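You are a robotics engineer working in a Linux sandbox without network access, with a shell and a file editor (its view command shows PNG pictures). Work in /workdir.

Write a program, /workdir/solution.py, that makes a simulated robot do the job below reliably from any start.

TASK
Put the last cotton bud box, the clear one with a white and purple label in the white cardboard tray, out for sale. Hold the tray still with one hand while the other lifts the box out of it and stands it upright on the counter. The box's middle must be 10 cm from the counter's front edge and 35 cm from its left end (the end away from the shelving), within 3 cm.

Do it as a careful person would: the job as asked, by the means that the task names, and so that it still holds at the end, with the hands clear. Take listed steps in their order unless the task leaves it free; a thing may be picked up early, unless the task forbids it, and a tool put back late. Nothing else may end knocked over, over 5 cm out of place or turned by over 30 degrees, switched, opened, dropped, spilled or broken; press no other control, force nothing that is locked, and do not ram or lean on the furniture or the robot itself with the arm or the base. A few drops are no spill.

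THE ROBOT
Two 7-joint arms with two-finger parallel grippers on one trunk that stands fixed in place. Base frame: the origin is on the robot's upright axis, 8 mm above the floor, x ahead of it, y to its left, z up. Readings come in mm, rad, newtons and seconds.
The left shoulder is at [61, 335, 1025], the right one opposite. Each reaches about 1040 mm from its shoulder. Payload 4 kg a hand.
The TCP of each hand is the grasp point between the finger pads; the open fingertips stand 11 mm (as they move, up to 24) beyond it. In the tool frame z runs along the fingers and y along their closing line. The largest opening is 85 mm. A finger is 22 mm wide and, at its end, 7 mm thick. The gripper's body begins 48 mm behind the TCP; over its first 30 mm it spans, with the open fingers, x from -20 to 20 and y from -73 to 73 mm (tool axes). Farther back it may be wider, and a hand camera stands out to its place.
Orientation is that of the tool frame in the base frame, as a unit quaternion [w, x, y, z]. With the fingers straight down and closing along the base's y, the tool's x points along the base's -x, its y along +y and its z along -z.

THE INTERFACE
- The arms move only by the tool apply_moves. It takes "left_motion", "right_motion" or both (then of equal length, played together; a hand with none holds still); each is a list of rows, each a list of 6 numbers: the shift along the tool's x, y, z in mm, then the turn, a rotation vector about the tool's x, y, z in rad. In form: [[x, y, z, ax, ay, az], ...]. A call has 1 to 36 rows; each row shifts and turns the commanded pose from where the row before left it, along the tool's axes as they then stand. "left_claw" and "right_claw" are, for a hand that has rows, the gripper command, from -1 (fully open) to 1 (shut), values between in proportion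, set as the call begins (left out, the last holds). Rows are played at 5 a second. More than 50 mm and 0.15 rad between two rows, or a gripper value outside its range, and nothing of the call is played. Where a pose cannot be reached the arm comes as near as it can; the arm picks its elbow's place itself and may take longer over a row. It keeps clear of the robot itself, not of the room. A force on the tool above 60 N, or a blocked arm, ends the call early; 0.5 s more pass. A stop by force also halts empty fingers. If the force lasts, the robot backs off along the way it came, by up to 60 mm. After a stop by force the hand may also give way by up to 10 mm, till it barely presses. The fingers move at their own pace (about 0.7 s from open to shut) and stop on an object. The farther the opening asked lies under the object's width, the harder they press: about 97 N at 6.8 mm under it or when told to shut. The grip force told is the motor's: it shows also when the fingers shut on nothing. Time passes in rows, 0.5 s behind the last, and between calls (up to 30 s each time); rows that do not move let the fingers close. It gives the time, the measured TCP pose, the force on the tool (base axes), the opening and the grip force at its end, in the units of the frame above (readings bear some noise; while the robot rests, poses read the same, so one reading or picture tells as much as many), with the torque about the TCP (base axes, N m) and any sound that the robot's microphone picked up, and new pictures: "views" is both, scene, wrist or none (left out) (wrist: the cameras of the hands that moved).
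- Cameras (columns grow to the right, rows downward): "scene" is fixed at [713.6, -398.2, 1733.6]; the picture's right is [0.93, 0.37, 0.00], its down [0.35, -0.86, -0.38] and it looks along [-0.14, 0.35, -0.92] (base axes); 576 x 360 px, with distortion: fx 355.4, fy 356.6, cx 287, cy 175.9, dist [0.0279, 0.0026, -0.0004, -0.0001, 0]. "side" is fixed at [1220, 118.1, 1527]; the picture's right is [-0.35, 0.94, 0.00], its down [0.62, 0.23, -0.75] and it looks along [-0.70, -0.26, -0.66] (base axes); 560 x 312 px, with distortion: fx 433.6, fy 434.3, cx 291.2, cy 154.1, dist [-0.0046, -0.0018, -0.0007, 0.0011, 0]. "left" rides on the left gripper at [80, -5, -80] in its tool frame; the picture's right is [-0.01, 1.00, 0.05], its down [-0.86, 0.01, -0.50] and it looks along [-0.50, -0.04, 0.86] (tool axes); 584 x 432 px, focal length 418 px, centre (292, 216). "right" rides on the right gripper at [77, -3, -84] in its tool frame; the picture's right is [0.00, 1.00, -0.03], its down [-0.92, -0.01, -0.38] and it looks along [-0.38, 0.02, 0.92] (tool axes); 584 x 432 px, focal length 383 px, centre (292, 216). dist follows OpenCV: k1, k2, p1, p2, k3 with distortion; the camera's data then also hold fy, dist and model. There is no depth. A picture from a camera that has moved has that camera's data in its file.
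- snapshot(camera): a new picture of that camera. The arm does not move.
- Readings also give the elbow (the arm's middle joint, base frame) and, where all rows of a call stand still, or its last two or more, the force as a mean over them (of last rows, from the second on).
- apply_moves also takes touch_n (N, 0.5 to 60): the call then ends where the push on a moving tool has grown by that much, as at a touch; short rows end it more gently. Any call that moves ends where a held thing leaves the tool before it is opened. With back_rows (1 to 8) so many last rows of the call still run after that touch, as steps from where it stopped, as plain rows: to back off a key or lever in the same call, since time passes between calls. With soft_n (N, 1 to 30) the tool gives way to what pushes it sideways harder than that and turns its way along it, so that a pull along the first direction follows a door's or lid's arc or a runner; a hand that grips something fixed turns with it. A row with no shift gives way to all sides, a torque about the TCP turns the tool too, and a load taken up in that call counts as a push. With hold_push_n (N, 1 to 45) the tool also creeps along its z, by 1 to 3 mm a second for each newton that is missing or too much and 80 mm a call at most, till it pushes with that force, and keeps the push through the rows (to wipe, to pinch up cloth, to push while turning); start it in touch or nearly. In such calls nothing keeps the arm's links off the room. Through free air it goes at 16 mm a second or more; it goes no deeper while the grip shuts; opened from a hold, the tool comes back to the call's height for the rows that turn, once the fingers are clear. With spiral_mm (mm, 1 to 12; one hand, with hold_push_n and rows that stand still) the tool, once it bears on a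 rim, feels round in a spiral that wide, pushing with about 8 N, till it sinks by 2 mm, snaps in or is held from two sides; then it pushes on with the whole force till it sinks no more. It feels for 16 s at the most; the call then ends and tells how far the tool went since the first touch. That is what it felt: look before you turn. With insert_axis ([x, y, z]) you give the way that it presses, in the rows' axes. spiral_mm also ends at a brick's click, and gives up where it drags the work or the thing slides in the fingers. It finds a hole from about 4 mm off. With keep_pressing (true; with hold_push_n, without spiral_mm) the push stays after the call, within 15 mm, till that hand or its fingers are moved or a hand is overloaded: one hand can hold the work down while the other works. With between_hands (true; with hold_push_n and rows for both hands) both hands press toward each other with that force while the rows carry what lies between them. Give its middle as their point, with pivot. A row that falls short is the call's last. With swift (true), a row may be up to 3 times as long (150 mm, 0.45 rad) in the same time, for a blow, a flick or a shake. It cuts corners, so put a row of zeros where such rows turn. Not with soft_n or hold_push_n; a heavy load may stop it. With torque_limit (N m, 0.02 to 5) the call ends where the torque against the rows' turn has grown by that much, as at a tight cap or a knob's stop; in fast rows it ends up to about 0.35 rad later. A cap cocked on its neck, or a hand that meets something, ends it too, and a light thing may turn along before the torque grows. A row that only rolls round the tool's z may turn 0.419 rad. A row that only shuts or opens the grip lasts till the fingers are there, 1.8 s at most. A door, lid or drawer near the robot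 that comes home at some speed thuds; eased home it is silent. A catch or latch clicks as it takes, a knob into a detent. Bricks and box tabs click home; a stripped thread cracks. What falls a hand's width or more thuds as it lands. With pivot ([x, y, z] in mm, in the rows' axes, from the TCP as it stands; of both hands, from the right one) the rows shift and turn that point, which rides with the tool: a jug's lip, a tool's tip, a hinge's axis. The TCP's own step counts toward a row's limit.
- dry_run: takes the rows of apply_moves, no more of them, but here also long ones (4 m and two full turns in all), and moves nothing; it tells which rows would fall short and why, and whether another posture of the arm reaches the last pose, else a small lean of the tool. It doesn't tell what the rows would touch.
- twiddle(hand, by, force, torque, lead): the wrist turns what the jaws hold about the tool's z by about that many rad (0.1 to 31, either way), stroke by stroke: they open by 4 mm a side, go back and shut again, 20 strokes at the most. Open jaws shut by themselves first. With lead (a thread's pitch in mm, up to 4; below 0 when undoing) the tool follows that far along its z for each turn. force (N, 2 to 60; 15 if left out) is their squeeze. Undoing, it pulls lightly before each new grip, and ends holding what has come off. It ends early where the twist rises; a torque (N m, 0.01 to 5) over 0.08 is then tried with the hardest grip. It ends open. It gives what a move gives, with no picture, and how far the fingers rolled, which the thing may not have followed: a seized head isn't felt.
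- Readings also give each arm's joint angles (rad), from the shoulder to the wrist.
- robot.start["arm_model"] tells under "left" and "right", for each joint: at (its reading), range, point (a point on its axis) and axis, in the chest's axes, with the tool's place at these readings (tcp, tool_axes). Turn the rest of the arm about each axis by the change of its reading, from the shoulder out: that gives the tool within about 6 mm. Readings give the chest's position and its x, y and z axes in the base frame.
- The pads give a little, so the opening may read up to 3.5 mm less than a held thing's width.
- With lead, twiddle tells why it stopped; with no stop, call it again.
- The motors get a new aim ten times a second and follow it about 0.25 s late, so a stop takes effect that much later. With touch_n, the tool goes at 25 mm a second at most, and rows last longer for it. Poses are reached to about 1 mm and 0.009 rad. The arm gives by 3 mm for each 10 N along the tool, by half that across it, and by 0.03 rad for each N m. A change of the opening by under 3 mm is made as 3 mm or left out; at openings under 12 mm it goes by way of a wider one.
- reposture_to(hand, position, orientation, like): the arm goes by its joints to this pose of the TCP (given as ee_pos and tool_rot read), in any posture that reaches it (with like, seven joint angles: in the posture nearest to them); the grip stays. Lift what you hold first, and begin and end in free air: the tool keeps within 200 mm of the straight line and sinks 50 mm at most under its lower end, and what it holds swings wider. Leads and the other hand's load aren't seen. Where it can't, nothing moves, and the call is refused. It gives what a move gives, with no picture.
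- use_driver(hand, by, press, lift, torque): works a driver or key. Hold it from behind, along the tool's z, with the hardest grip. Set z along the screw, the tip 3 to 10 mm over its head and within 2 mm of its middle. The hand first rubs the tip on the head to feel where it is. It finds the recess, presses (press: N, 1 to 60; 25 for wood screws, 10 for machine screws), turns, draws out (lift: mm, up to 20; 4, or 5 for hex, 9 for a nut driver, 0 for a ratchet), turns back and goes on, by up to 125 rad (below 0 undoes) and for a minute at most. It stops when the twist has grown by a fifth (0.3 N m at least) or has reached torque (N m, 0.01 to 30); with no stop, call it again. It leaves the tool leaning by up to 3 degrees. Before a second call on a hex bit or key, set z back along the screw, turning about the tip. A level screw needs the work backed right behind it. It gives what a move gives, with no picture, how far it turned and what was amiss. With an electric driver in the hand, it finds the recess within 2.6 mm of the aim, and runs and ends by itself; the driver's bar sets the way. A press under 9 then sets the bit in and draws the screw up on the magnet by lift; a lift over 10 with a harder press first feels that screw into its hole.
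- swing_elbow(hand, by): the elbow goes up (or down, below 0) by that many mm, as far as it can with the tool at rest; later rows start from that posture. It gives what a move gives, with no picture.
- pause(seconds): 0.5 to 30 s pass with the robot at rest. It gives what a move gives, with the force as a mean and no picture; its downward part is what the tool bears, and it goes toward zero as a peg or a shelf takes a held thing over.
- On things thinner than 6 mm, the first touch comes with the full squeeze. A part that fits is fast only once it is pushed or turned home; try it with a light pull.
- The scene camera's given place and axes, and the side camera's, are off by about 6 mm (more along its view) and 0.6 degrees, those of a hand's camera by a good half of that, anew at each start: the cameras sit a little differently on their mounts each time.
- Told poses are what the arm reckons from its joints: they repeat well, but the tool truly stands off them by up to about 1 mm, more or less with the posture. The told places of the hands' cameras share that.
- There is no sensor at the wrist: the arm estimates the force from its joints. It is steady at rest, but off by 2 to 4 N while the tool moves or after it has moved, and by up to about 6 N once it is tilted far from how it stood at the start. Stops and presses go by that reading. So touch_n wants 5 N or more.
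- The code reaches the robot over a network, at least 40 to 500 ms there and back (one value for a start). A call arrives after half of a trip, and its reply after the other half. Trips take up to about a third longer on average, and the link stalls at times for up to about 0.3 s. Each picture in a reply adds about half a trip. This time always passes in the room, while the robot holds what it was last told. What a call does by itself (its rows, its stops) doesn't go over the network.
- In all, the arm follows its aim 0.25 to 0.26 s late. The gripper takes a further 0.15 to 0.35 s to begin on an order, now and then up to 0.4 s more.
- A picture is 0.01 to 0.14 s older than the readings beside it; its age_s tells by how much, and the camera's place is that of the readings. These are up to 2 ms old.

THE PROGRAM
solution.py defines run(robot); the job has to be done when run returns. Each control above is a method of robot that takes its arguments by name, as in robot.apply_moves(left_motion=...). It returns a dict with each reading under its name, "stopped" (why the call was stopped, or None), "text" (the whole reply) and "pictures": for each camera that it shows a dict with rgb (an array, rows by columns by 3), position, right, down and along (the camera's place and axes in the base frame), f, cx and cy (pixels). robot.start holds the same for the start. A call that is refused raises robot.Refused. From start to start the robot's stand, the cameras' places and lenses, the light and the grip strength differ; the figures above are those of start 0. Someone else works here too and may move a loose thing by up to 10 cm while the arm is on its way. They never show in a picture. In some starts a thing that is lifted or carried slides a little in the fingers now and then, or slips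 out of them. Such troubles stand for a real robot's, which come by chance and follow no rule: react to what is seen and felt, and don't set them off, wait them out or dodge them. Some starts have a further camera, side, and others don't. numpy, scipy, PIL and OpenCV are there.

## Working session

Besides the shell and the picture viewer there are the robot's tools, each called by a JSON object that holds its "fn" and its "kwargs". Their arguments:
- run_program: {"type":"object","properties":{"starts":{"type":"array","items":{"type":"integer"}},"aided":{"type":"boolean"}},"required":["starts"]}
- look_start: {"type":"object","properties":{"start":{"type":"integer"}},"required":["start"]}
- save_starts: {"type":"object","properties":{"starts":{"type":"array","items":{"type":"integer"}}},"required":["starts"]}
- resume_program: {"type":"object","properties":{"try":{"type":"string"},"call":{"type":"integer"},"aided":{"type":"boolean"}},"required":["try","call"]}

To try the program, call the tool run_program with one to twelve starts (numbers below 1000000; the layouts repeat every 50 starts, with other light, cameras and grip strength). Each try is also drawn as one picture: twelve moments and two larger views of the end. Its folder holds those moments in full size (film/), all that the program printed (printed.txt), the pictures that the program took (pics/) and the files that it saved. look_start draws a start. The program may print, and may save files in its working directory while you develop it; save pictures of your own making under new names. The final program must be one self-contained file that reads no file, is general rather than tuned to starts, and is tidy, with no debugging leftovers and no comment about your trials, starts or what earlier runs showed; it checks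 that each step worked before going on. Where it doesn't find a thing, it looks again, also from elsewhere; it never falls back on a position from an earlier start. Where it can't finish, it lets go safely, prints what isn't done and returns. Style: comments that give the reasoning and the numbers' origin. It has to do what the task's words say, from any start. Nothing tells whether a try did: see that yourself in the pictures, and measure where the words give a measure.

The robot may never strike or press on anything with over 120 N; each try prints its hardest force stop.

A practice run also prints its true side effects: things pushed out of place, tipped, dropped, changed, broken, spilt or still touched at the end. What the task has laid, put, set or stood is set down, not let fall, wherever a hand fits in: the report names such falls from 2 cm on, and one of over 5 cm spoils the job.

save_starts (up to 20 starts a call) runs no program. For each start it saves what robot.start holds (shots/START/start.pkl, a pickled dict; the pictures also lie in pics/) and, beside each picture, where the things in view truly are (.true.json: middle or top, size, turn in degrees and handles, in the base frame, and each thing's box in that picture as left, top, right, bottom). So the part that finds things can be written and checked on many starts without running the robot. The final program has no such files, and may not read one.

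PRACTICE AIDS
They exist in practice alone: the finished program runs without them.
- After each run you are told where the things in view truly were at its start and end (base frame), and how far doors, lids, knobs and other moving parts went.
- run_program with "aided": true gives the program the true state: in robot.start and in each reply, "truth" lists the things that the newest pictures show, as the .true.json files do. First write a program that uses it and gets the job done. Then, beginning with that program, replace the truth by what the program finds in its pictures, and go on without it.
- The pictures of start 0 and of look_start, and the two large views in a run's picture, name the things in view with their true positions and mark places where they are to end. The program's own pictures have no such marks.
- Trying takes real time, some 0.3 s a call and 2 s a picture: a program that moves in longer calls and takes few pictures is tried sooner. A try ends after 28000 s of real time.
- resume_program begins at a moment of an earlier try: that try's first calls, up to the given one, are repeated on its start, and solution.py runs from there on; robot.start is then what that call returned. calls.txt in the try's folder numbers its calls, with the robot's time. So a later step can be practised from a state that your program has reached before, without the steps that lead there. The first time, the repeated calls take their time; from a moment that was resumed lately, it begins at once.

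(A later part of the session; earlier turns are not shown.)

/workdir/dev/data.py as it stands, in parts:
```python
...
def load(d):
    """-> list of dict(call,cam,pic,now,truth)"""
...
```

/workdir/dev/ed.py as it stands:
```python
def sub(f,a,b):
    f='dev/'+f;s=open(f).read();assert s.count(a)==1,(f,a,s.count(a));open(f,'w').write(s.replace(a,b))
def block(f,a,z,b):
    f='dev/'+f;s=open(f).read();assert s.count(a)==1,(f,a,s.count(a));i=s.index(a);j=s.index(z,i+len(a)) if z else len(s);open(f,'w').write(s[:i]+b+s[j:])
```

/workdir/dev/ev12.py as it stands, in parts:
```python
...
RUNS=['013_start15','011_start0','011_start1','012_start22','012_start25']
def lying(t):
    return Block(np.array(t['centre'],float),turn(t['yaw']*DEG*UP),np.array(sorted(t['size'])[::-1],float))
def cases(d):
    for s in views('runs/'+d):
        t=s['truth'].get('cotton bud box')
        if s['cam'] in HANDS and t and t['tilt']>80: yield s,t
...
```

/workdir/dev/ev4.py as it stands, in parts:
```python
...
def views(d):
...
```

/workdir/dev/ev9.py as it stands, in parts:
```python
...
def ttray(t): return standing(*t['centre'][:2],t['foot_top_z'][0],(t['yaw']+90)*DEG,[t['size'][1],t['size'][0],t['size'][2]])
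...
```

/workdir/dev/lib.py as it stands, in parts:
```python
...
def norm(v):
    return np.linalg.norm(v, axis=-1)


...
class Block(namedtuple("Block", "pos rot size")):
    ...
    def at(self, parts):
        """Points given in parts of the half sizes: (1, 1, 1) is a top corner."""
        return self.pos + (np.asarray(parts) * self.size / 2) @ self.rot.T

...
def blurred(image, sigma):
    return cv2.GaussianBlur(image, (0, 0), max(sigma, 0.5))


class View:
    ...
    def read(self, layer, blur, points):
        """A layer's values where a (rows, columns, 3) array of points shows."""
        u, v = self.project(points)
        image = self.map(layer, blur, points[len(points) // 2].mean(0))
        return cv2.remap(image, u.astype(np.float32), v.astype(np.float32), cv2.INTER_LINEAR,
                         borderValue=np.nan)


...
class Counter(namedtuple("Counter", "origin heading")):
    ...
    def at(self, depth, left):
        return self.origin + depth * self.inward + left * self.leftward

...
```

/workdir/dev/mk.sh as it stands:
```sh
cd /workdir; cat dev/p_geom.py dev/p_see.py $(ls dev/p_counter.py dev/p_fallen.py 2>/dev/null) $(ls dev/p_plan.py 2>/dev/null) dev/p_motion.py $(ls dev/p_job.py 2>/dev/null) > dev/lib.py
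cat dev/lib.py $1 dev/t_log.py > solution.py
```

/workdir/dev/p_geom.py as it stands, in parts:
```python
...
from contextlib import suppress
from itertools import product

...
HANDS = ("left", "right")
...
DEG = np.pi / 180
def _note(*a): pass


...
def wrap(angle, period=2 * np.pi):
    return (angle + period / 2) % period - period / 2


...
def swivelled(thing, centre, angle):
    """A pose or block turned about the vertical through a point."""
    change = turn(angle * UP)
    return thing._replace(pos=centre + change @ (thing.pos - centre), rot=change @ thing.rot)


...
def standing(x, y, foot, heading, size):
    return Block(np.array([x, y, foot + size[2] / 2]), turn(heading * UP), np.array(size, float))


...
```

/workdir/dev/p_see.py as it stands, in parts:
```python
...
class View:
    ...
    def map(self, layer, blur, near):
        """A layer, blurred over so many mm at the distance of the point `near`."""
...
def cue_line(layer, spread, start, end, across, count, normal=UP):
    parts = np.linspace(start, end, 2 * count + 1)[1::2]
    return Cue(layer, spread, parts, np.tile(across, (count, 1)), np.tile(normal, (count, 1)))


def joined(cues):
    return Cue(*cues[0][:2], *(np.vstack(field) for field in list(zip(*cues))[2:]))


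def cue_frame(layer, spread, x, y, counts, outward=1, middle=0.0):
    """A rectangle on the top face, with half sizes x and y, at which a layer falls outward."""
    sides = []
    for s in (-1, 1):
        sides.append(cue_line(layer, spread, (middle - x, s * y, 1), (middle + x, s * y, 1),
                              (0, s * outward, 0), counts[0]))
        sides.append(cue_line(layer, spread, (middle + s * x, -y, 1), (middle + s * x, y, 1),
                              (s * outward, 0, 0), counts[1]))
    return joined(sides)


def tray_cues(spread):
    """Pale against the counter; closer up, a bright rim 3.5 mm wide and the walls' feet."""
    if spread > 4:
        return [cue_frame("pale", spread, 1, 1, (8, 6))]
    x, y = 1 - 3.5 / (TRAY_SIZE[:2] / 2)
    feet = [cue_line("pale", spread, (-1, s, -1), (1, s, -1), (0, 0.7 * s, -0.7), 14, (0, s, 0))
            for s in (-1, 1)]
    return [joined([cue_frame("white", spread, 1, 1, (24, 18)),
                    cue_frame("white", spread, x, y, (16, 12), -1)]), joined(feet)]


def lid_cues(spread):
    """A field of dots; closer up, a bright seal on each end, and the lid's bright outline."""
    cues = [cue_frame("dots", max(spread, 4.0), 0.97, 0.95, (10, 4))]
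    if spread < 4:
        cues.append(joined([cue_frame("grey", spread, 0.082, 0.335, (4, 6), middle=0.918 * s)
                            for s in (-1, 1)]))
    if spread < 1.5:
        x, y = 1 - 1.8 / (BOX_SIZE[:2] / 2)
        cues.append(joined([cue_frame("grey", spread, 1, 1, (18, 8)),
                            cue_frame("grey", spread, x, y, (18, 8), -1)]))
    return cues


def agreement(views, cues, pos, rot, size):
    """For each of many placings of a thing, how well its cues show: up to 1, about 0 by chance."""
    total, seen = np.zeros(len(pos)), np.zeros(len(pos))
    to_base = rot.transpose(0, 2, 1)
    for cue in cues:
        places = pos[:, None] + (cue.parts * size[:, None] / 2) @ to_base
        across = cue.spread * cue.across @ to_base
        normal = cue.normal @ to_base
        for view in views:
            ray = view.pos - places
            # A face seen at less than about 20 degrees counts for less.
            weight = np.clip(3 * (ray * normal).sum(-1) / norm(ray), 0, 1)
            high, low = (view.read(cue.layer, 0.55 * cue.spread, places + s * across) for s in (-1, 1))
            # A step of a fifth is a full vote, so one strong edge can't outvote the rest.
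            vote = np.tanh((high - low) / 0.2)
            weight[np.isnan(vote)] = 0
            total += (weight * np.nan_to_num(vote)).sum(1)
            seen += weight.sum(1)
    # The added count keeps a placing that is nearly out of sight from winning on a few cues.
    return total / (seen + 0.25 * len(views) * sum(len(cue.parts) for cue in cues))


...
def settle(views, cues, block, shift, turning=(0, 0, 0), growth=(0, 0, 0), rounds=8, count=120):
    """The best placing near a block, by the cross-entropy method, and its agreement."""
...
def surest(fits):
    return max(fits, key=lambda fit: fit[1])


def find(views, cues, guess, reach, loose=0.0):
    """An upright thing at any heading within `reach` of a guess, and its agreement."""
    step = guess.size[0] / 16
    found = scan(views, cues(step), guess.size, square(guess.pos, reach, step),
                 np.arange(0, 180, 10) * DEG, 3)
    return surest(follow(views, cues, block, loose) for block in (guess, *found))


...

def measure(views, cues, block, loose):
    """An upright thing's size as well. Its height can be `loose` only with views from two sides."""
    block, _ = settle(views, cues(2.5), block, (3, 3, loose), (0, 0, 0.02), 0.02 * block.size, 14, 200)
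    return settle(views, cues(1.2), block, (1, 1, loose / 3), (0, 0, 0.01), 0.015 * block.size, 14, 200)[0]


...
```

View /workdir/dev/sheet.png

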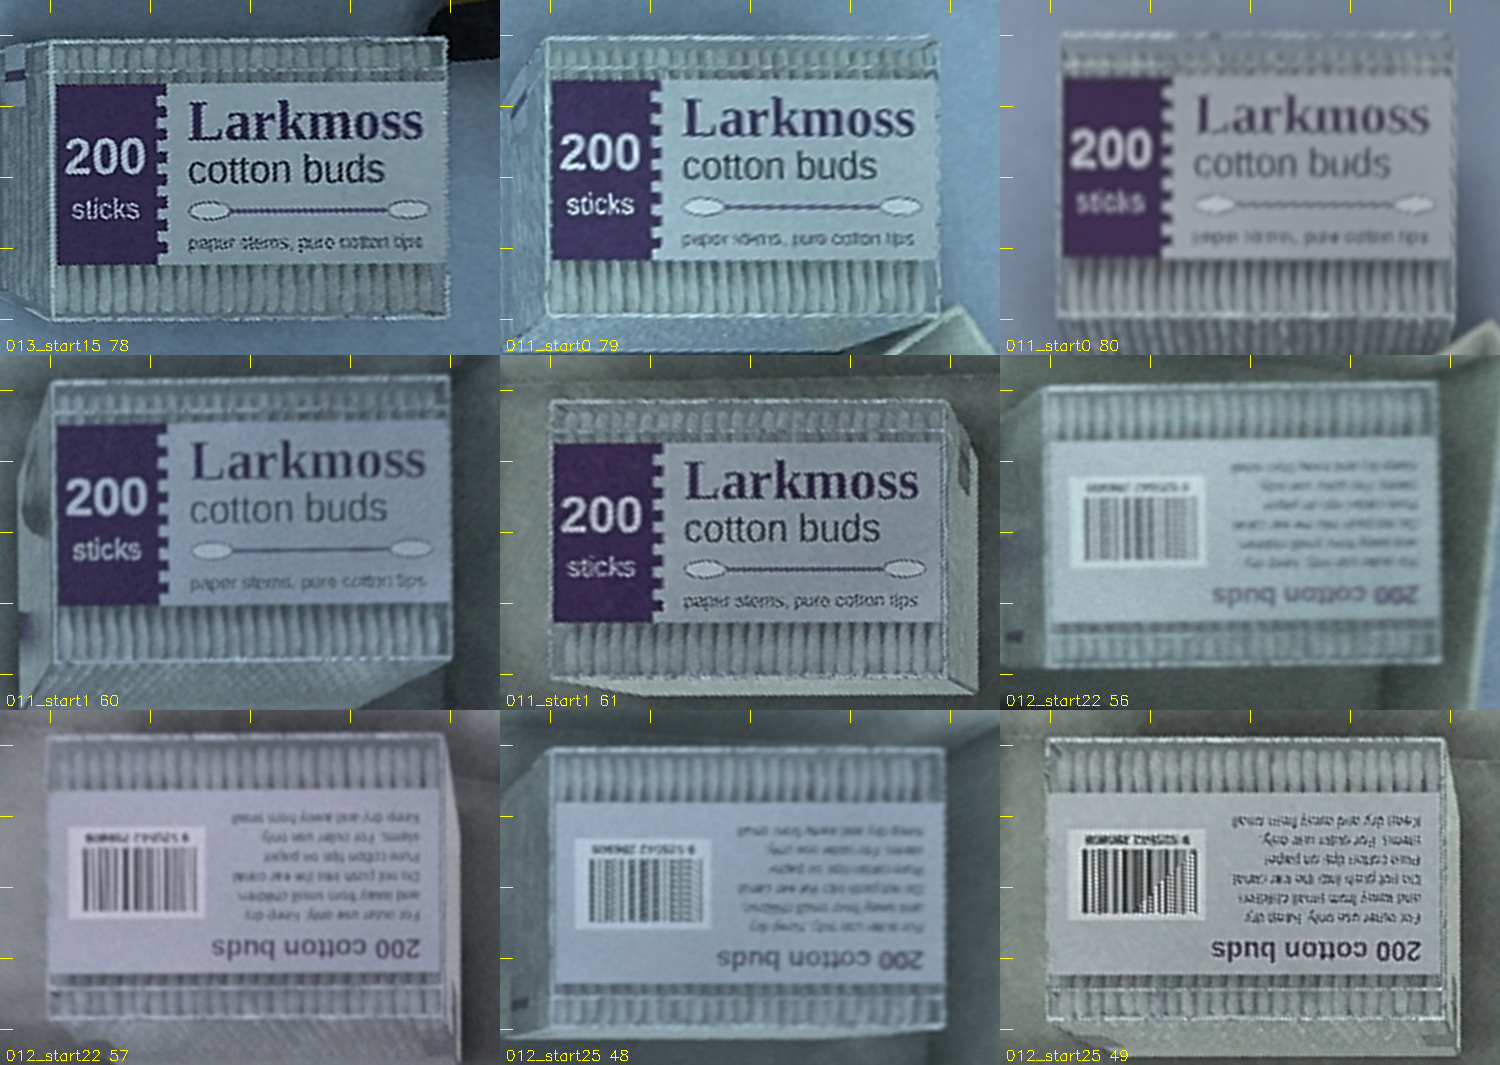

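```bash
cd /workdir && cp -r dev /tmp/dev_before_lying && python - <<'E'
import sys;sys.path.insert(0,'dev')
from ed import *
block('p_see.py','def cue_frame(','def tray_cues(','''def cue_frame(layer, spread, x, y, counts, outward=1, middle=(0, 0)):
    """A rectangle on the top face, with half sizes x and y, at which a layer falls outward."""
    sides = []
    for s in (-1, 1):
        way = s * outward
        sides += [cue_line(layer, spread, (-x, s * y, 1), (x, s * y, 1), (0, way, 0), counts[0]),
                  cue_line(layer, spread, (s * x, -y, 1), (s * x, y, 1), (way, 0, 0), counts[1])]
    frame = joined(sides)
    return frame._replace(parts=frame.parts + (*middle, 0))


''')
sub('p_see.py','(4, 6), middle=0.918 * s)','(4, 6), 1, (0.918 * s, 0))')
sub('p_see.py','def agreement(','''def label_cues(side, way, spread):
    """The label of a box that lies flat, with the lid toward y for a `way` of 1.

    The front has a purple block and the brand's name, the back a bar code, a heading and
    a block of text; the figures are their half sizes and middles on the face."""
    def frame(x, y, middle, counts, outward):
        return cue_frame("grey", spread, x, y, counts, outward, way * np.array(middle))

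    if side == "front":
        frames = [frame(0.265, 0.635, (-0.715, 0.035), (6, 12), -1),
                  frame(0.715, 0.635, (0.265, 0.035), (12, 6), 1),
                  frame(0.595, 0.115, (0.275, 0.375), (10, 2), -1)]
    else:
        frames = [frame(0.985, 0.635, (0, 0.035), (16, 6), 1),
                  frame(0.285, 0.23, (0.545, -0.03), (12, 8), -1),
                  frame(0.515, 0.07, (-0.335, 0.45), (10, 2), -1) if spread < 4 else
                  frame(0.47, 0.5, (-0.38, 0.02), (6, 6), -1)]
    return [joined(frames)]


def agreement(''')
sub('p_see.py','def measure(views','''def find_lying(views, guess, reach):
    """A box that lies flat, as a block whose y points to the lid, and its agreement."""
    fits = []
    for side, way in product(("front", "back"), (1, -1)):
        box, score = find(views, partial(label_cues, side, way), guess, reach, 2)
        fits.append((box if way > 0 else swivelled(box, box.pos, np.pi), score))
    _note("lying", np.array([100 * f[1] for f in fits]))
    return surest(fits)


def measure(views''')
sub('p_geom.py','from itertools import product','from functools import partial\nfrom itertools import product')
E
sh dev/mk.sh; cat > dev/ev13.py <<'E'
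import sys,os;sys.path.insert(0,'dev');os.environ['OMP_NUM_THREADS']='1'
from ev12 import *
def one(d):
    o=views('runs/'+d);out=[];N=[]
    lib._note=lambda *a:N.append(a)
    S=[s for s in o if s['cam'] in HANDS and s['call']>4 and not s['held']]
    for i,s in enumerate(S):
        t=s['truth']['cotton bud box'];B=lying(t);T=ttray(s['truth']['display tray'])
        if t['tilt']<5 and i>3: continue
        sets=[[s['view']]]
        if i+1<len(S) and S[i+1]['call']==s['call']+1: sets.append([s['view'],S[i+1]['view']])
        for V in sets:
            t0=time.time();b,sc=find_lying(V,standing(*B.pos[:2]+30,T.foot+2,0,B.size),130);t1=time.time()-t0
            out.append(f"{d} {s['call']} n{len(V)} tilt {t['tilt']} err {b.pos-B.pos} dh {wrap(b.heading-B.heading)/DEG:.0f} {N[-1][1]}")
    return '\n'.join(out)+f' {t1:.1f}s'
if __name__=='__main__':
    with Pool(2) as P:
        for l in P.map(one,RUNS,1): print(l)
E
python dev/ev13.py
```

```text
013_start15 8 n1 tilt 0 err [-50.2 -17.5 -13.9] dh -176 [38.4 31.  28.2 23.6]
013_start15 11 n1 tilt 0 err [-54.7  -6.7 -11.4] dh -174 [32.  31.8 23.8 19.2]
013_start15 11 n2 tilt 0 err [-63.1 -24.1 -29.4] dh -6 [18.3 18.  14.8 22. ]
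013_start15 12 n1 tilt 0 err [-56.4 -30.9 -17.9] dh -177 [32.  27.8 23.8 24.4]
013_start15 22 n1 tilt 0 err [-23.3  62.5 -19.8] dh -171 [28.8 27.1 31.6 30.3]
013_start15 22 n2 tilt 0 err [-38.1 -47.7 -17.5] dh 112 [21.2 20.2 21.  16.7]
013_start15 63 n1 tilt 90 err [ 0.5 -0.5 -1.4] dh 0 [41.1 69.7 41.5 29.7]
013_start15 65 n1 tilt 90 err [ 0.9 -0.4 -1.8] dh 1 [35.  75.6 31.  39.4]
013_start15 74 n1 tilt 90 err [-22.  -13.5   5.1] dh 1 [24.9 21.5 22.8 31.3]
013_start15 74 n2 tilt 90 err [ 0.9  0.8 -4.2] dh 0 [57.8 57.8 36.9 23.7]
013_start15 75 n1 tilt 90 err [-0.7 -4.4 -0.8] dh 0 [68.8 68.9 42.9 29.8]
013_start15 78 n1 tilt 90 err [ 0.9 -0.7 -0.9] dh 0 [29.1 73.8 47.7 25.1]
013_start15 78 n2 tilt 90 err [ 0.6 -1.  -0.9] dh 0 [72.5 72.5 32.4 22.8]
013_start15 79 n1 tilt 90 err [ 0.5 -0.2 -2.2] dh 0 [28.3 73.3 32.  30.6]
013_start15 82 n1 tilt 90 err [ 0.9 -0.6 -0.8] dh 0 [33.7 74.3 46.3 32.7]
013_start15 82 n2 tilt 90 err [ 1.1 -0.9 -1.8] dh 0 [72.  72.  40.2 26.4]
013_start15 83 n1 tilt 90 err [-0.2 -0.7 -1.9] dh 0 [50.2 73.2 34.2 31.8]
013_start15 86 n1 tilt 90 err [-0.4  0.6  1.4] dh -0 [31.9 67.7 38.5 32.4]
013_start15 86 n2 tilt 90 err [-0.2 -0.9 -0. ] dh -0 [63.5 68.  36.7 22.6]
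013_start15 87 n1 tilt 90 err [ 0.  -0.4 -2.6] dh 0 [32.7 73.  36.1 31.6] 2.6s
011_start0 8 n1 tilt 0 err [-47.8 -21.9 -14.2] dh -177 [37.8 28.4 27.3 22. ]
011_start0 11 n1 tilt 0 err [ 28.1  22.8 -20.1] dh -90 [28.9 30.8 26.3 24.8]
011_start0 11 n2 tilt 0 err [  0.9  30.4 -20. ] dh 90 [21.7 24.8 19.8 16.6]
011_start0 12 n1 tilt 0 err [-19.5 -42.3 -12.8] dh 179 [20.3 24.8 27.4 24.6]
011_start0 22 n1 tilt 0 err [-11.8 116.5 -19.1] dh 5 [29.3 22.  25.1 29.7]
011_start0 22 n2 tilt 0 err [-18.5 118.1 -30.4] dh 17 [21.6 21.8 22.  25.9]
011_start0 65 n1 tilt 90 err [-54.9  42.5   5. ] dh -0 [33.5 29.8 36.8 37.6]
011_start0 75 n1 tilt 90 err [ 1.3  2.2 -2.2] dh 0 [52.8 69.5 34.4 44.1]
011_start0 75 n2 tilt 90 err [ 2.4  2.1 -3. ] dh 0 [35.3 61.3 30.7 31.1]
011_start0 76 n1 tilt 90 err [ 1.3 -1.4  0.2] dh 0 [42.7 59.  32.3 34.8]
011_start0 79 n1 tilt 90 err [ 0.9  1.2 -1.7] dh -0 [41.7 71.2 31.6 26.5]
011_start0 79 n2 tilt 90 err [ 1.8  0.4 -1.2] dh -0 [36.6 64.5 31.9 23.4]
011_start0 80 n1 tilt 90 err [ 1.6 -1.   0.7] dh -0 [31.7 67.9 33.1 25.8] 2.6s
011_start1 8 n1 tilt 0 err [-42.8 -21.2 -10.8] dh -177 [37.6 34.7 29.7 21.9]
011_start1 11 n1 tilt 0 err [-23.4  17.1  -3.9] dh 179 [24.7 31.9 32.5 20.4]
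011_start1 11 n2 tilt 0 err [-92.9 -35.  -14. ] dh -92 [21.1 16.9 14.2 15. ]
011_start1 12 n1 tilt 0 err [ -4.1  62.9 -15.6] dh -91 [25.3 20.7 28.4 19.5]
011_start1 21 n1 tilt 0 err [-41.2 -30.1 -19.8] dh -179 [38.2 30.6 23.5 31.6]
011_start1 21 n2 tilt 0 err [-86.5 -41.3 -17.2] dh -97 [32.1 31.7 25.  29.3]
011_start1 44 n1 tilt 90 err [-17.2 -29.9  -1.1] dh -180 [45.3 38.3 23.5 24.9]
011_start1 50 n1 tilt 90 err [-20.6 -29.1  -2.8] dh 88 [40.6 42.4 27.7 21.3]
011_start1 60 n1 tilt 90 err [ 3.9 -2.2 -0.8] dh 0 [41.3 71.5 33.1 31. ]
011_start1 60 n2 tilt 90 err [-2.1  0.1  2.4] dh 0 [29.8 51.8 34.2 28. ]
011_start1 61 n1 tilt 90 err [-0.7  1.6 -1.4] dh -0 [39.8 71.6 46.8 25.8] 1.9s
012_start22 8 n1 tilt 0 err [-20.4  63.6 -19.3] dh 92 [33.1 24.9 21.1 21.2]
012_start22 11 n1 tilt 0 err [-33.  -30.3 -14. ] dh 179 [30.4 23.9 20.3 29. ]
012_start22 11 n2 tilt 0 err [-84.7  -6.4 -25. ] dh -94 [19.5 19.6 16.  15. ]
012_start22 12 n1 tilt 0 err [-21.3   2.3 -19.5] dh -179 [30.5 33.7 35.  21.8]
012_start22 21 n1 tilt 0 err [ 73.3  30.5 -18.3] dh 95 [42.2 26.6 24.2 29.8]
012_start22 21 n2 tilt 0 err [ 74.3  25.2 -21.7] dh 90 [33.4 25.  18.8 19.5]
012_start22 46 n1 tilt 90 err [  9.3 -26.1   3.7] dh -178 [37.3 35.8 23.7 25.3]
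012_start22 56 n1 tilt 90 err [ 1.3 -0.6 -2.6] dh -179 [34.8 28.2 53.3 21. ]
012_start22 56 n2 tilt 90 err [0.9 1.  0.4] dh -179 [30.5 23.9 49.7 20.9]
012_start22 57 n1 tilt 90 err [ 0.5 -2.4  5.6] dh 179 [35.5 27.1 50.4 21.7] 2.3s
012_start25 8 n1 tilt 0 err [-22.   60.3 -19.4] dh 91 [38.1 28.4 19.9 19.4]
012_start25 11 n1 tilt 0 err [-36.1 -34.2 -14.1] dh 180 [27.7 27.6 25.5 23.9]
012_start25 11 n2 tilt 0 err [-96.3  43.1 -26.3] dh -87 [21.7 24.5 16.  15.7]
012_start25 12 n1 tilt 0 err [  0.9 -33.2 -19.8] dh 90 [29.8 22.2 14.3 16.9]
012_start25 21 n1 tilt 0 err [  7.9 -38.  -10.5] dh -180 [38.7 25.4 22.4 28.7]
012_start25 21 n2 tilt 0 err [ 36.   15.7 -26.7] dh -90 [23.1 27.8 18.5 18.7]
012_start25 38 n1 tilt 90 err [ -1.1 -33.8 -10.4] dh -180 [40.7 33.5 28.6 28.5]
012_start25 48 n1 tilt 90 err [ 2.4 33.7  2.8] dh -91 [32.4 33.9 27.3 28.4]
012_start25 48 n2 tilt 90 err [ -1.6 -33.1  -2.2] dh 90 [28.9 26.3 26.3 21.6]
012_start25 49 n1 tilt 90 err [ 0.4 -0.   1.5] dh -179 [34.3 25.  57.6 28.6] 2.1s
```

```bash
cd /workdir && cat > dev/ev14.py <<'E'
import sys,os;sys.path.insert(0,'dev');os.environ['OMP_NUM_THREADS']='1'
from ev12 import *
rows=[]
for d,c in (('013_start15',78),('011_start0',80),('011_start1',60),('012_start22',56),('012_start25',48),('012_start25',49)):
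    for s,t in cases(d):
        if s['call']==c:
            B=lying(t);g=np.stack(np.meshgrid(np.linspace(-1.6,1.6,280),np.linspace(1.6,-1.6,200)),-1);P=B.at(np.dstack([g,np.ones(g.shape[:2])]));V=s['view']
            pm=V.focal[0]/norm(V.pos-B.pos);G=V.layers['grey'];V.layers['busy']=0.3*np.log(blurred(np.abs(blurred(G,.5*pm)-blurred(G,1.5*pm)),2*pm)+.005)
            col=[]
            for l,b in (('grey',3.7),('dots',3.7),('busy',3.7)):
                a=V.read(l,b,P);a=np.nan_to_num(a-np.nanmedian(a));col.append(np.clip(128+300*a,0,255).astype(np.uint8))
            rows.append(np.vstack(col))
cv2.imwrite('dev/sheet.png',np.hstack(rows))
E
python dev/ev14.py
```

```text
(no output)
```

View /workdir/dev/sheet.png

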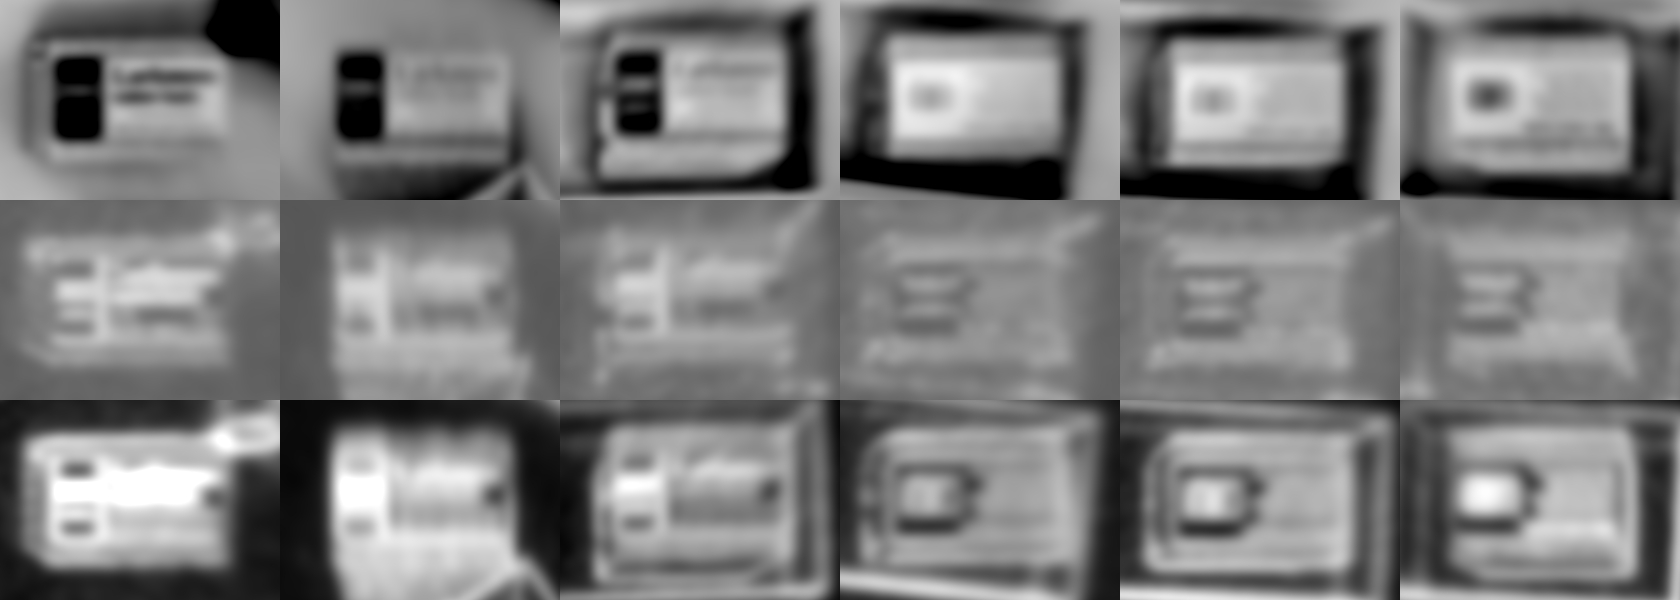

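```bash
cd /workdir && python - <<'E'
import sys;sys.path.insert(0,'dev')
from ed import *
sub('p_see.py','''def find(views, cues, guess, reach, loose=0.0):
    """An upright thing at any heading within `reach` of a guess, and its agreement."""
    step = guess.size[0] / 16
''','''def find(views, cues, guess, reach, loose=0.0, steps_per_length=16):
    """An upright thing at any heading within `reach` of a guess, and its agreement."""
    step = guess.size[0] / steps_per_length
''')
sub('p_see.py','guess, reach, 2)','guess, reach, 2, 30)')
sub('p_see.py','''(10, 2), -1) if spread < 4 else
                  frame(0.47, 0.5, (-0.38, 0.02), (6, 6), -1)]''','''(10, 2), -1)]''')
sub('p_see.py','''the back a bar code, a heading and
    a block of text; the figures''','''the back a bar code and a heading;
    the figures''')
E
sh dev/mk.sh; python dev/ev13.py > /tmp/o.txt; grep "tilt 90" /tmp/o.txt | cut -c5-; grep "tilt 0" /tmp/o.txt | sed 's/.*dh [-0-9]* //' | tr -d '[]' | tr ' ' '\n' | sort -n | tail -3
```

```text
start15 63 n1 tilt 90 err [ 0.5 -0.6 -1.6] dh 0 [43.4 69.6 36.1 40.4]
start15 65 n1 tilt 90 err [ 0.8 -0.4 -1.3] dh 1 [38.7 75.6 45.2 40.9]
start15 74 n1 tilt 90 err [-23.4 -14.2   7.1] dh 1 [30.7 29.  31.  32.5]
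start15 74 n2 tilt 90 err [ 1.   0.8 -4.2] dh 0 [57.8 57.8 36.9 24. ]
start15 75 n1 tilt 90 err [-0.8 -4.5 -0.8] dh 0 [68.9 68.9 43.7 37. ]
start15 78 n1 tilt 90 err [ 1.  -0.8 -1.1] dh 0 [42.7 73.8 45.9 40.9]
start15 78 n2 tilt 90 err [ 0.7 -1.  -0.9] dh 0 [40.8 72.5 39.4 21.9]
start15 79 n1 tilt 90 err [ 0.3 -0.4 -1.8] dh 0 [42.4 73.3 32.  30.6]
start15 82 n1 tilt 90 err [ 1.1 -0.6 -1.2] dh 0 [41.9 74.5 45.8 32.9]
start15 82 n2 tilt 90 err [ 1.2 -1.  -1.8] dh 0 [39.2 72.  40.2 27.3]
start15 83 n1 tilt 90 err [ 0.1 -0.2 -2.5] dh 0 [50.1 73.2 38.1 29.1]
start15 86 n1 tilt 90 err [ 0.5 -0.3  0.2] dh -0 [36.4 67.7 39.1 36.9]
start15 86 n2 tilt 90 err [-0.3 -0.9  0. ] dh -0 [34.5 68.  36.6 26.4]
start15 87 n1 tilt 90 err [-0.  -0.4 -2.4] dh 0 [38.8 73.  36.4 31.6] 6.5s
start0 65 n1 tilt 90 err [ 0.5  0.7 -1.2] dh 1 [35.5 59.7 36.6 35.1]
start0 75 n1 tilt 90 err [ 1.6  2.3 -2.7] dh 0 [52.7 69.5 42.8 44.6]
start0 75 n2 tilt 90 err [ 2.3  2.1 -2.8] dh 0 [36.8 61.3 32.3 30.3]
start0 76 n1 tilt 90 err [ 0.9 -2.1  0.8] dh 0 [42.7 58.7 32.5 29.2]
start0 79 n1 tilt 90 err [ 0.9  1.2 -1.8] dh -0 [40.8 71.3 40.4 32.5]
start0 79 n2 tilt 90 err [ 1.7  0.4 -1.1] dh -0 [36.6 64.5 34.9 23.4]
start0 80 n1 tilt 90 err [ 1.1 -1.5  1.5] dh -1 [44.  67.5 34.4 27.4] 6.1s
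start1 44 n1 tilt 90 err [ 0.5 -3.2 -2.7] dh 1 [45.3 52.4 36.7 35.5]
start1 50 n1 tilt 90 err [ 0.6 -4.6 -6. ] dh 1 [42.3 46.2 35.  35. ]
start1 60 n1 tilt 90 err [ 3.9 -2.2 -0.8] dh 0 [41.2 71.6 40.6 31.8]
start1 60 n2 tilt 90 err [-2.   0.1  2.3] dh 0 [32.9 51.8 34.3 22.5]
start1 61 n1 tilt 90 err [-0.4  1.9 -1.8] dh -0 [42.9 71.5 46.8 33.4] 6.0s
start22 46 n1 tilt 90 err [79.9 55.3 -2.2] dh 176 [37.8 36.3 38.8 27.4]
start22 56 n1 tilt 90 err [ 1.2 -0.5 -2.3] dh -179 [36.8 34.9 53.4 33.2]
start22 56 n2 tilt 90 err [0.9 1.  0.4] dh -179 [30.6 30.7 49.7 28.7]
start22 57 n1 tilt 90 err [ 0.3 -2.6  6. ] dh 179 [37.  30.8 50.6 28.3] 5.5s
start25 38 n1 tilt 90 err [-1.  -1.7  0.9] dh -179 [38.7 38.1 48.  28.4]
start25 48 n1 tilt 90 err [-0.2 -2.5 -2.5] dh -180 [35.1 36.6 52.9 33.8]
start25 48 n2 tilt 90 err [0.2 0.1 1.5] dh -180 [33.6 32.8 49.2 24.8]
start25 49 n1 tilt 90 err [ 0.4 -0.1  1.7] dh -179 [43.4 35.6 57.5 34.5] 6.2s
45.4
45.7
48.3
```

```bash
cd /workdir && python - <<'E'
import sys;sys.path.insert(0,'dev')
from ed import *
block('p_see.py','    if side == "front":','def agreement(','''    if side == "front":
        return [frame(0.265, 0.635, (-0.715, 0.035), (6, 12), -1),
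                frame(0.715, 0.635, (0.265, 0.035), (12, 6), 1),
                frame(0.595, 0.115, (0.275, 0.375), (10, 2), -1)]
    return [frame(0.985, 0.635, (0, 0.035), (16, 6), 1),
            frame(0.285, 0.23, (0.545, -0.03), (12, 8), -1),
            frame(0.515, 0.07, (-0.335, 0.45), (10, 2), -1)]


''')
block('p_see.py','''        box, score = find(views, partial(''','    _note("lying"','''        cues = partial(label_cues, side, way)
        box, _ = find(views, cues, guess, reach, 2, 30)
        # Any pale or dark patch fits one rectangle, so the worst of the three counts.
        score = min(settle(views, [cue], box, (0.3, 0.3, 0), rounds=1)[1] for cue in cues(1.5))
        fits.append((box if way > 0 else swivelled(box, box.pos, np.pi), score))
''')
E
sh dev/mk.sh; python dev/ev13.py > /tmp/o.txt; grep "tilt 90" /tmp/o.txt | cut -c5- | sed 's/tilt 90 err//'; grep "tilt 0" /tmp/o.txt | sed 's/.*dh [-0-9]* //' | tr -d '[]' | tr ' ' '\n' | sort -n | tail -3
```

```text
start15 63 n1  [ 0.5 -0.6 -1.6] dh 0 [32.5 64.4  0.  34.1]
start15 65 n1  [ 0.8 -0.4 -1.4] dh 1 [32.4 71.9  6.2 39.3]
start15 74 n1  [ -81.4 -106.4    3.3] dh -96 [0.  1.1 0.  0. ]
start15 74 n2  [ 1.   1.2 -4.6] dh -0 [39.4 39.3 14.5  4.4]
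start15 75 n1  [-0.5 -3.6 -1.3] dh 0 [51.5 51.7 11.5  3.5]
start15 78 n1  [ 1.1 -0.8 -1.1] dh 0 [29.  70.9 28.1 33.8]
start15 78 n2  [ 0.6 -1.  -0.9] dh 0 [27.7 67.3 -0.2  9.5]
start15 79 n1  [ 0.3 -0.4 -1.8] dh 0 [20.4 67.2 -5.1  0. ]
start15 82 n1  [ 0.8 -0.6 -0.8] dh 0 [26.2 71.5 25.4  0. ]
start15 82 n2  [ 1.1 -0.9 -1.8] dh 0 [16.5 65.8  2.9  0. ]
start15 83 n1  [ 0.2 -0.2 -2.6] dh 0 [33.3 66.3  5.9  0. ]
start15 86 n1  [-0.3  0.5  1.3] dh -0 [ 0.  52.  10.7  0. ]
start15 86 n2  [-0.2 -0.8  0. ] dh -0 [58.2 58.8 -4.9 -1.4]
start15 87 n1  [-0.  -0.4 -2.6] dh 0 [26.6 67.8 16.4  0.4] 6.2s
start0 65 n1  [ 0.3  0.6 -0.7] dh 1 [ 0.  57.8 14.2 -2.7]
start0 75 n1  [ 1.3  2.2 -2.2] dh 0 [ 0.  66.   7.1  0. ]
start0 75 n2  [ 2.3  1.9 -2.7] dh -0 [13.6 50.8  5.9 -0.8]
start0 76 n1  [ 0.9 -2.1  0.8] dh 0 [ 22.2  44.7 -12.4   0. ]
start0 79 n1  [ 0.9  1.1 -1.7] dh -0 [ 0.6 67.5  5.3  0. ]
start0 79 n2  [ 1.8  0.7 -1.6] dh -0 [ 0.4 52.8  8.  -1.3]
start0 80 n1  [ 1.  -1.7  1.7] dh -0 [25.9 56.5  3.   0.3] 5.5s
start1 44 n1  [-17.  -30.5  -3. ] dh -180 [33.  0.  0.  0.]
start1 50 n1  [-20.6 -28.9  -0.9] dh 88 [10.4  0.   0.   0. ]
start1 60 n1  [ 3.8 -2.  -0.6] dh 1 [28.6 61.6 29.1 16.1]
start1 60 n2  [-2.  -0.   2.4] dh 0 [ 5.1 31.5 21.6 15.4]
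start1 61 n1  [-0.4  1.9 -2. ] dh -0 [27.8 68.4 18.1 -2.8] 6.6s
start22 46 n1  [81.4 47.6 -3.4] dh 91 [14.  7.  0. -2.]
start22 56 n1  [ 1.1 -0.2 -2. ] dh -179 [ 9.2  5.5 51.3 31.6]
start22 56 n2  [1.  1.  0.4] dh -179 [27.1 11.  47.6 27. ]
start22 57 n1  [ 0.4 -2.6  6. ] dh 179 [33.9  6.  43.8  5.6] 5.4s
start25 38 n1  [-0.9 -1.6  1.8] dh -179 [23.5 15.3 42.9  0. ]
start25 48 n1  [-0.1 -2.7 -3. ] dh -180 [30.3 27.1 52.3 35.4]
start25 48 n2  [0.2 0.  1.6] dh -180 [26.9 23.6 46.8 -0.6]
start25 49 n1  [ 0.2 -2.9  6.5] dh 179 [35.1 25.1 57.3 22.8] 5.5s
43.4
47.4
49.4
```

```bash
cd /workdir && python - <<'E'
import pickle,numpy as np
d=pickle.load(open('shots/0/start.pkl','rb'))
print([k for k in d])
for h in ('left','right'):
    m=d['arm_model'][h];print(np.round(m['axis'][6],2),np.round(m['tool_axes'],2).tolist(),np.round(m['range'],2).tolist())
r=pickle.load(open('runs/013_start15/rec.pkl','rb'))
for i in (47,55,60,64,69): print(r[i][2]['left_joint angles'])
E
```

```text
['stopped', 'text', 'time_s', 'left_ee_pos', 'left_tool_rot', 'left_ft_force', 'left_torque', 'left_grip_width', 'left_gripper_force', 'left_joint angles', 'left_elbow', 'right_ee_pos', 'right_tool_rot', 'right_ft_force', 'right_torque', 'right_grip_width', 'right_gripper_force', 'right_joint angles', 'right_elbow', 'chest position', 'chest axes', 'pictures', 'arm_model']
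[-0.  0. -1.] [[-1.0, 0.0, 0.0], [0.0, 1.0, 0.0], [-0.0, 0.0, -1.0]] [[-3.05, 3.05], [-2.2, 2.2], [-3.05, 3.05], [0.03, 2.53], [-3.05, 3.05], [-2.04, 2.04], [-3.05, 3.05]]
[-0. -0.  1.] [[-1.0, 0.0, -0.0], [0.0, 1.0, 0.0], [0.0, 0.0, -1.0]] [[-3.05, 3.05], [-2.2, 2.2], [-3.05, 3.05], [0.03, 2.53], [-3.05, 3.05], [-2.04, 2.04], [-3.05, 3.05]]
[0.197, 1.513, -1.918, 0.421, 1.159, 1.185, 0.946]
[0.152, 1.606, -1.915, 0.539, 1.206, 1.087, 0.911]
[-0.26, 1.382, -1.51, 1.62, 2.225, 1.044, -1.215]
[-0.162, 1.129, -1.693, 1.316, 1.524, 1.445, -0.805]
[-0.883, 1.03, -1.991, 1.866, 1.368, 1.546, -1.122]
```

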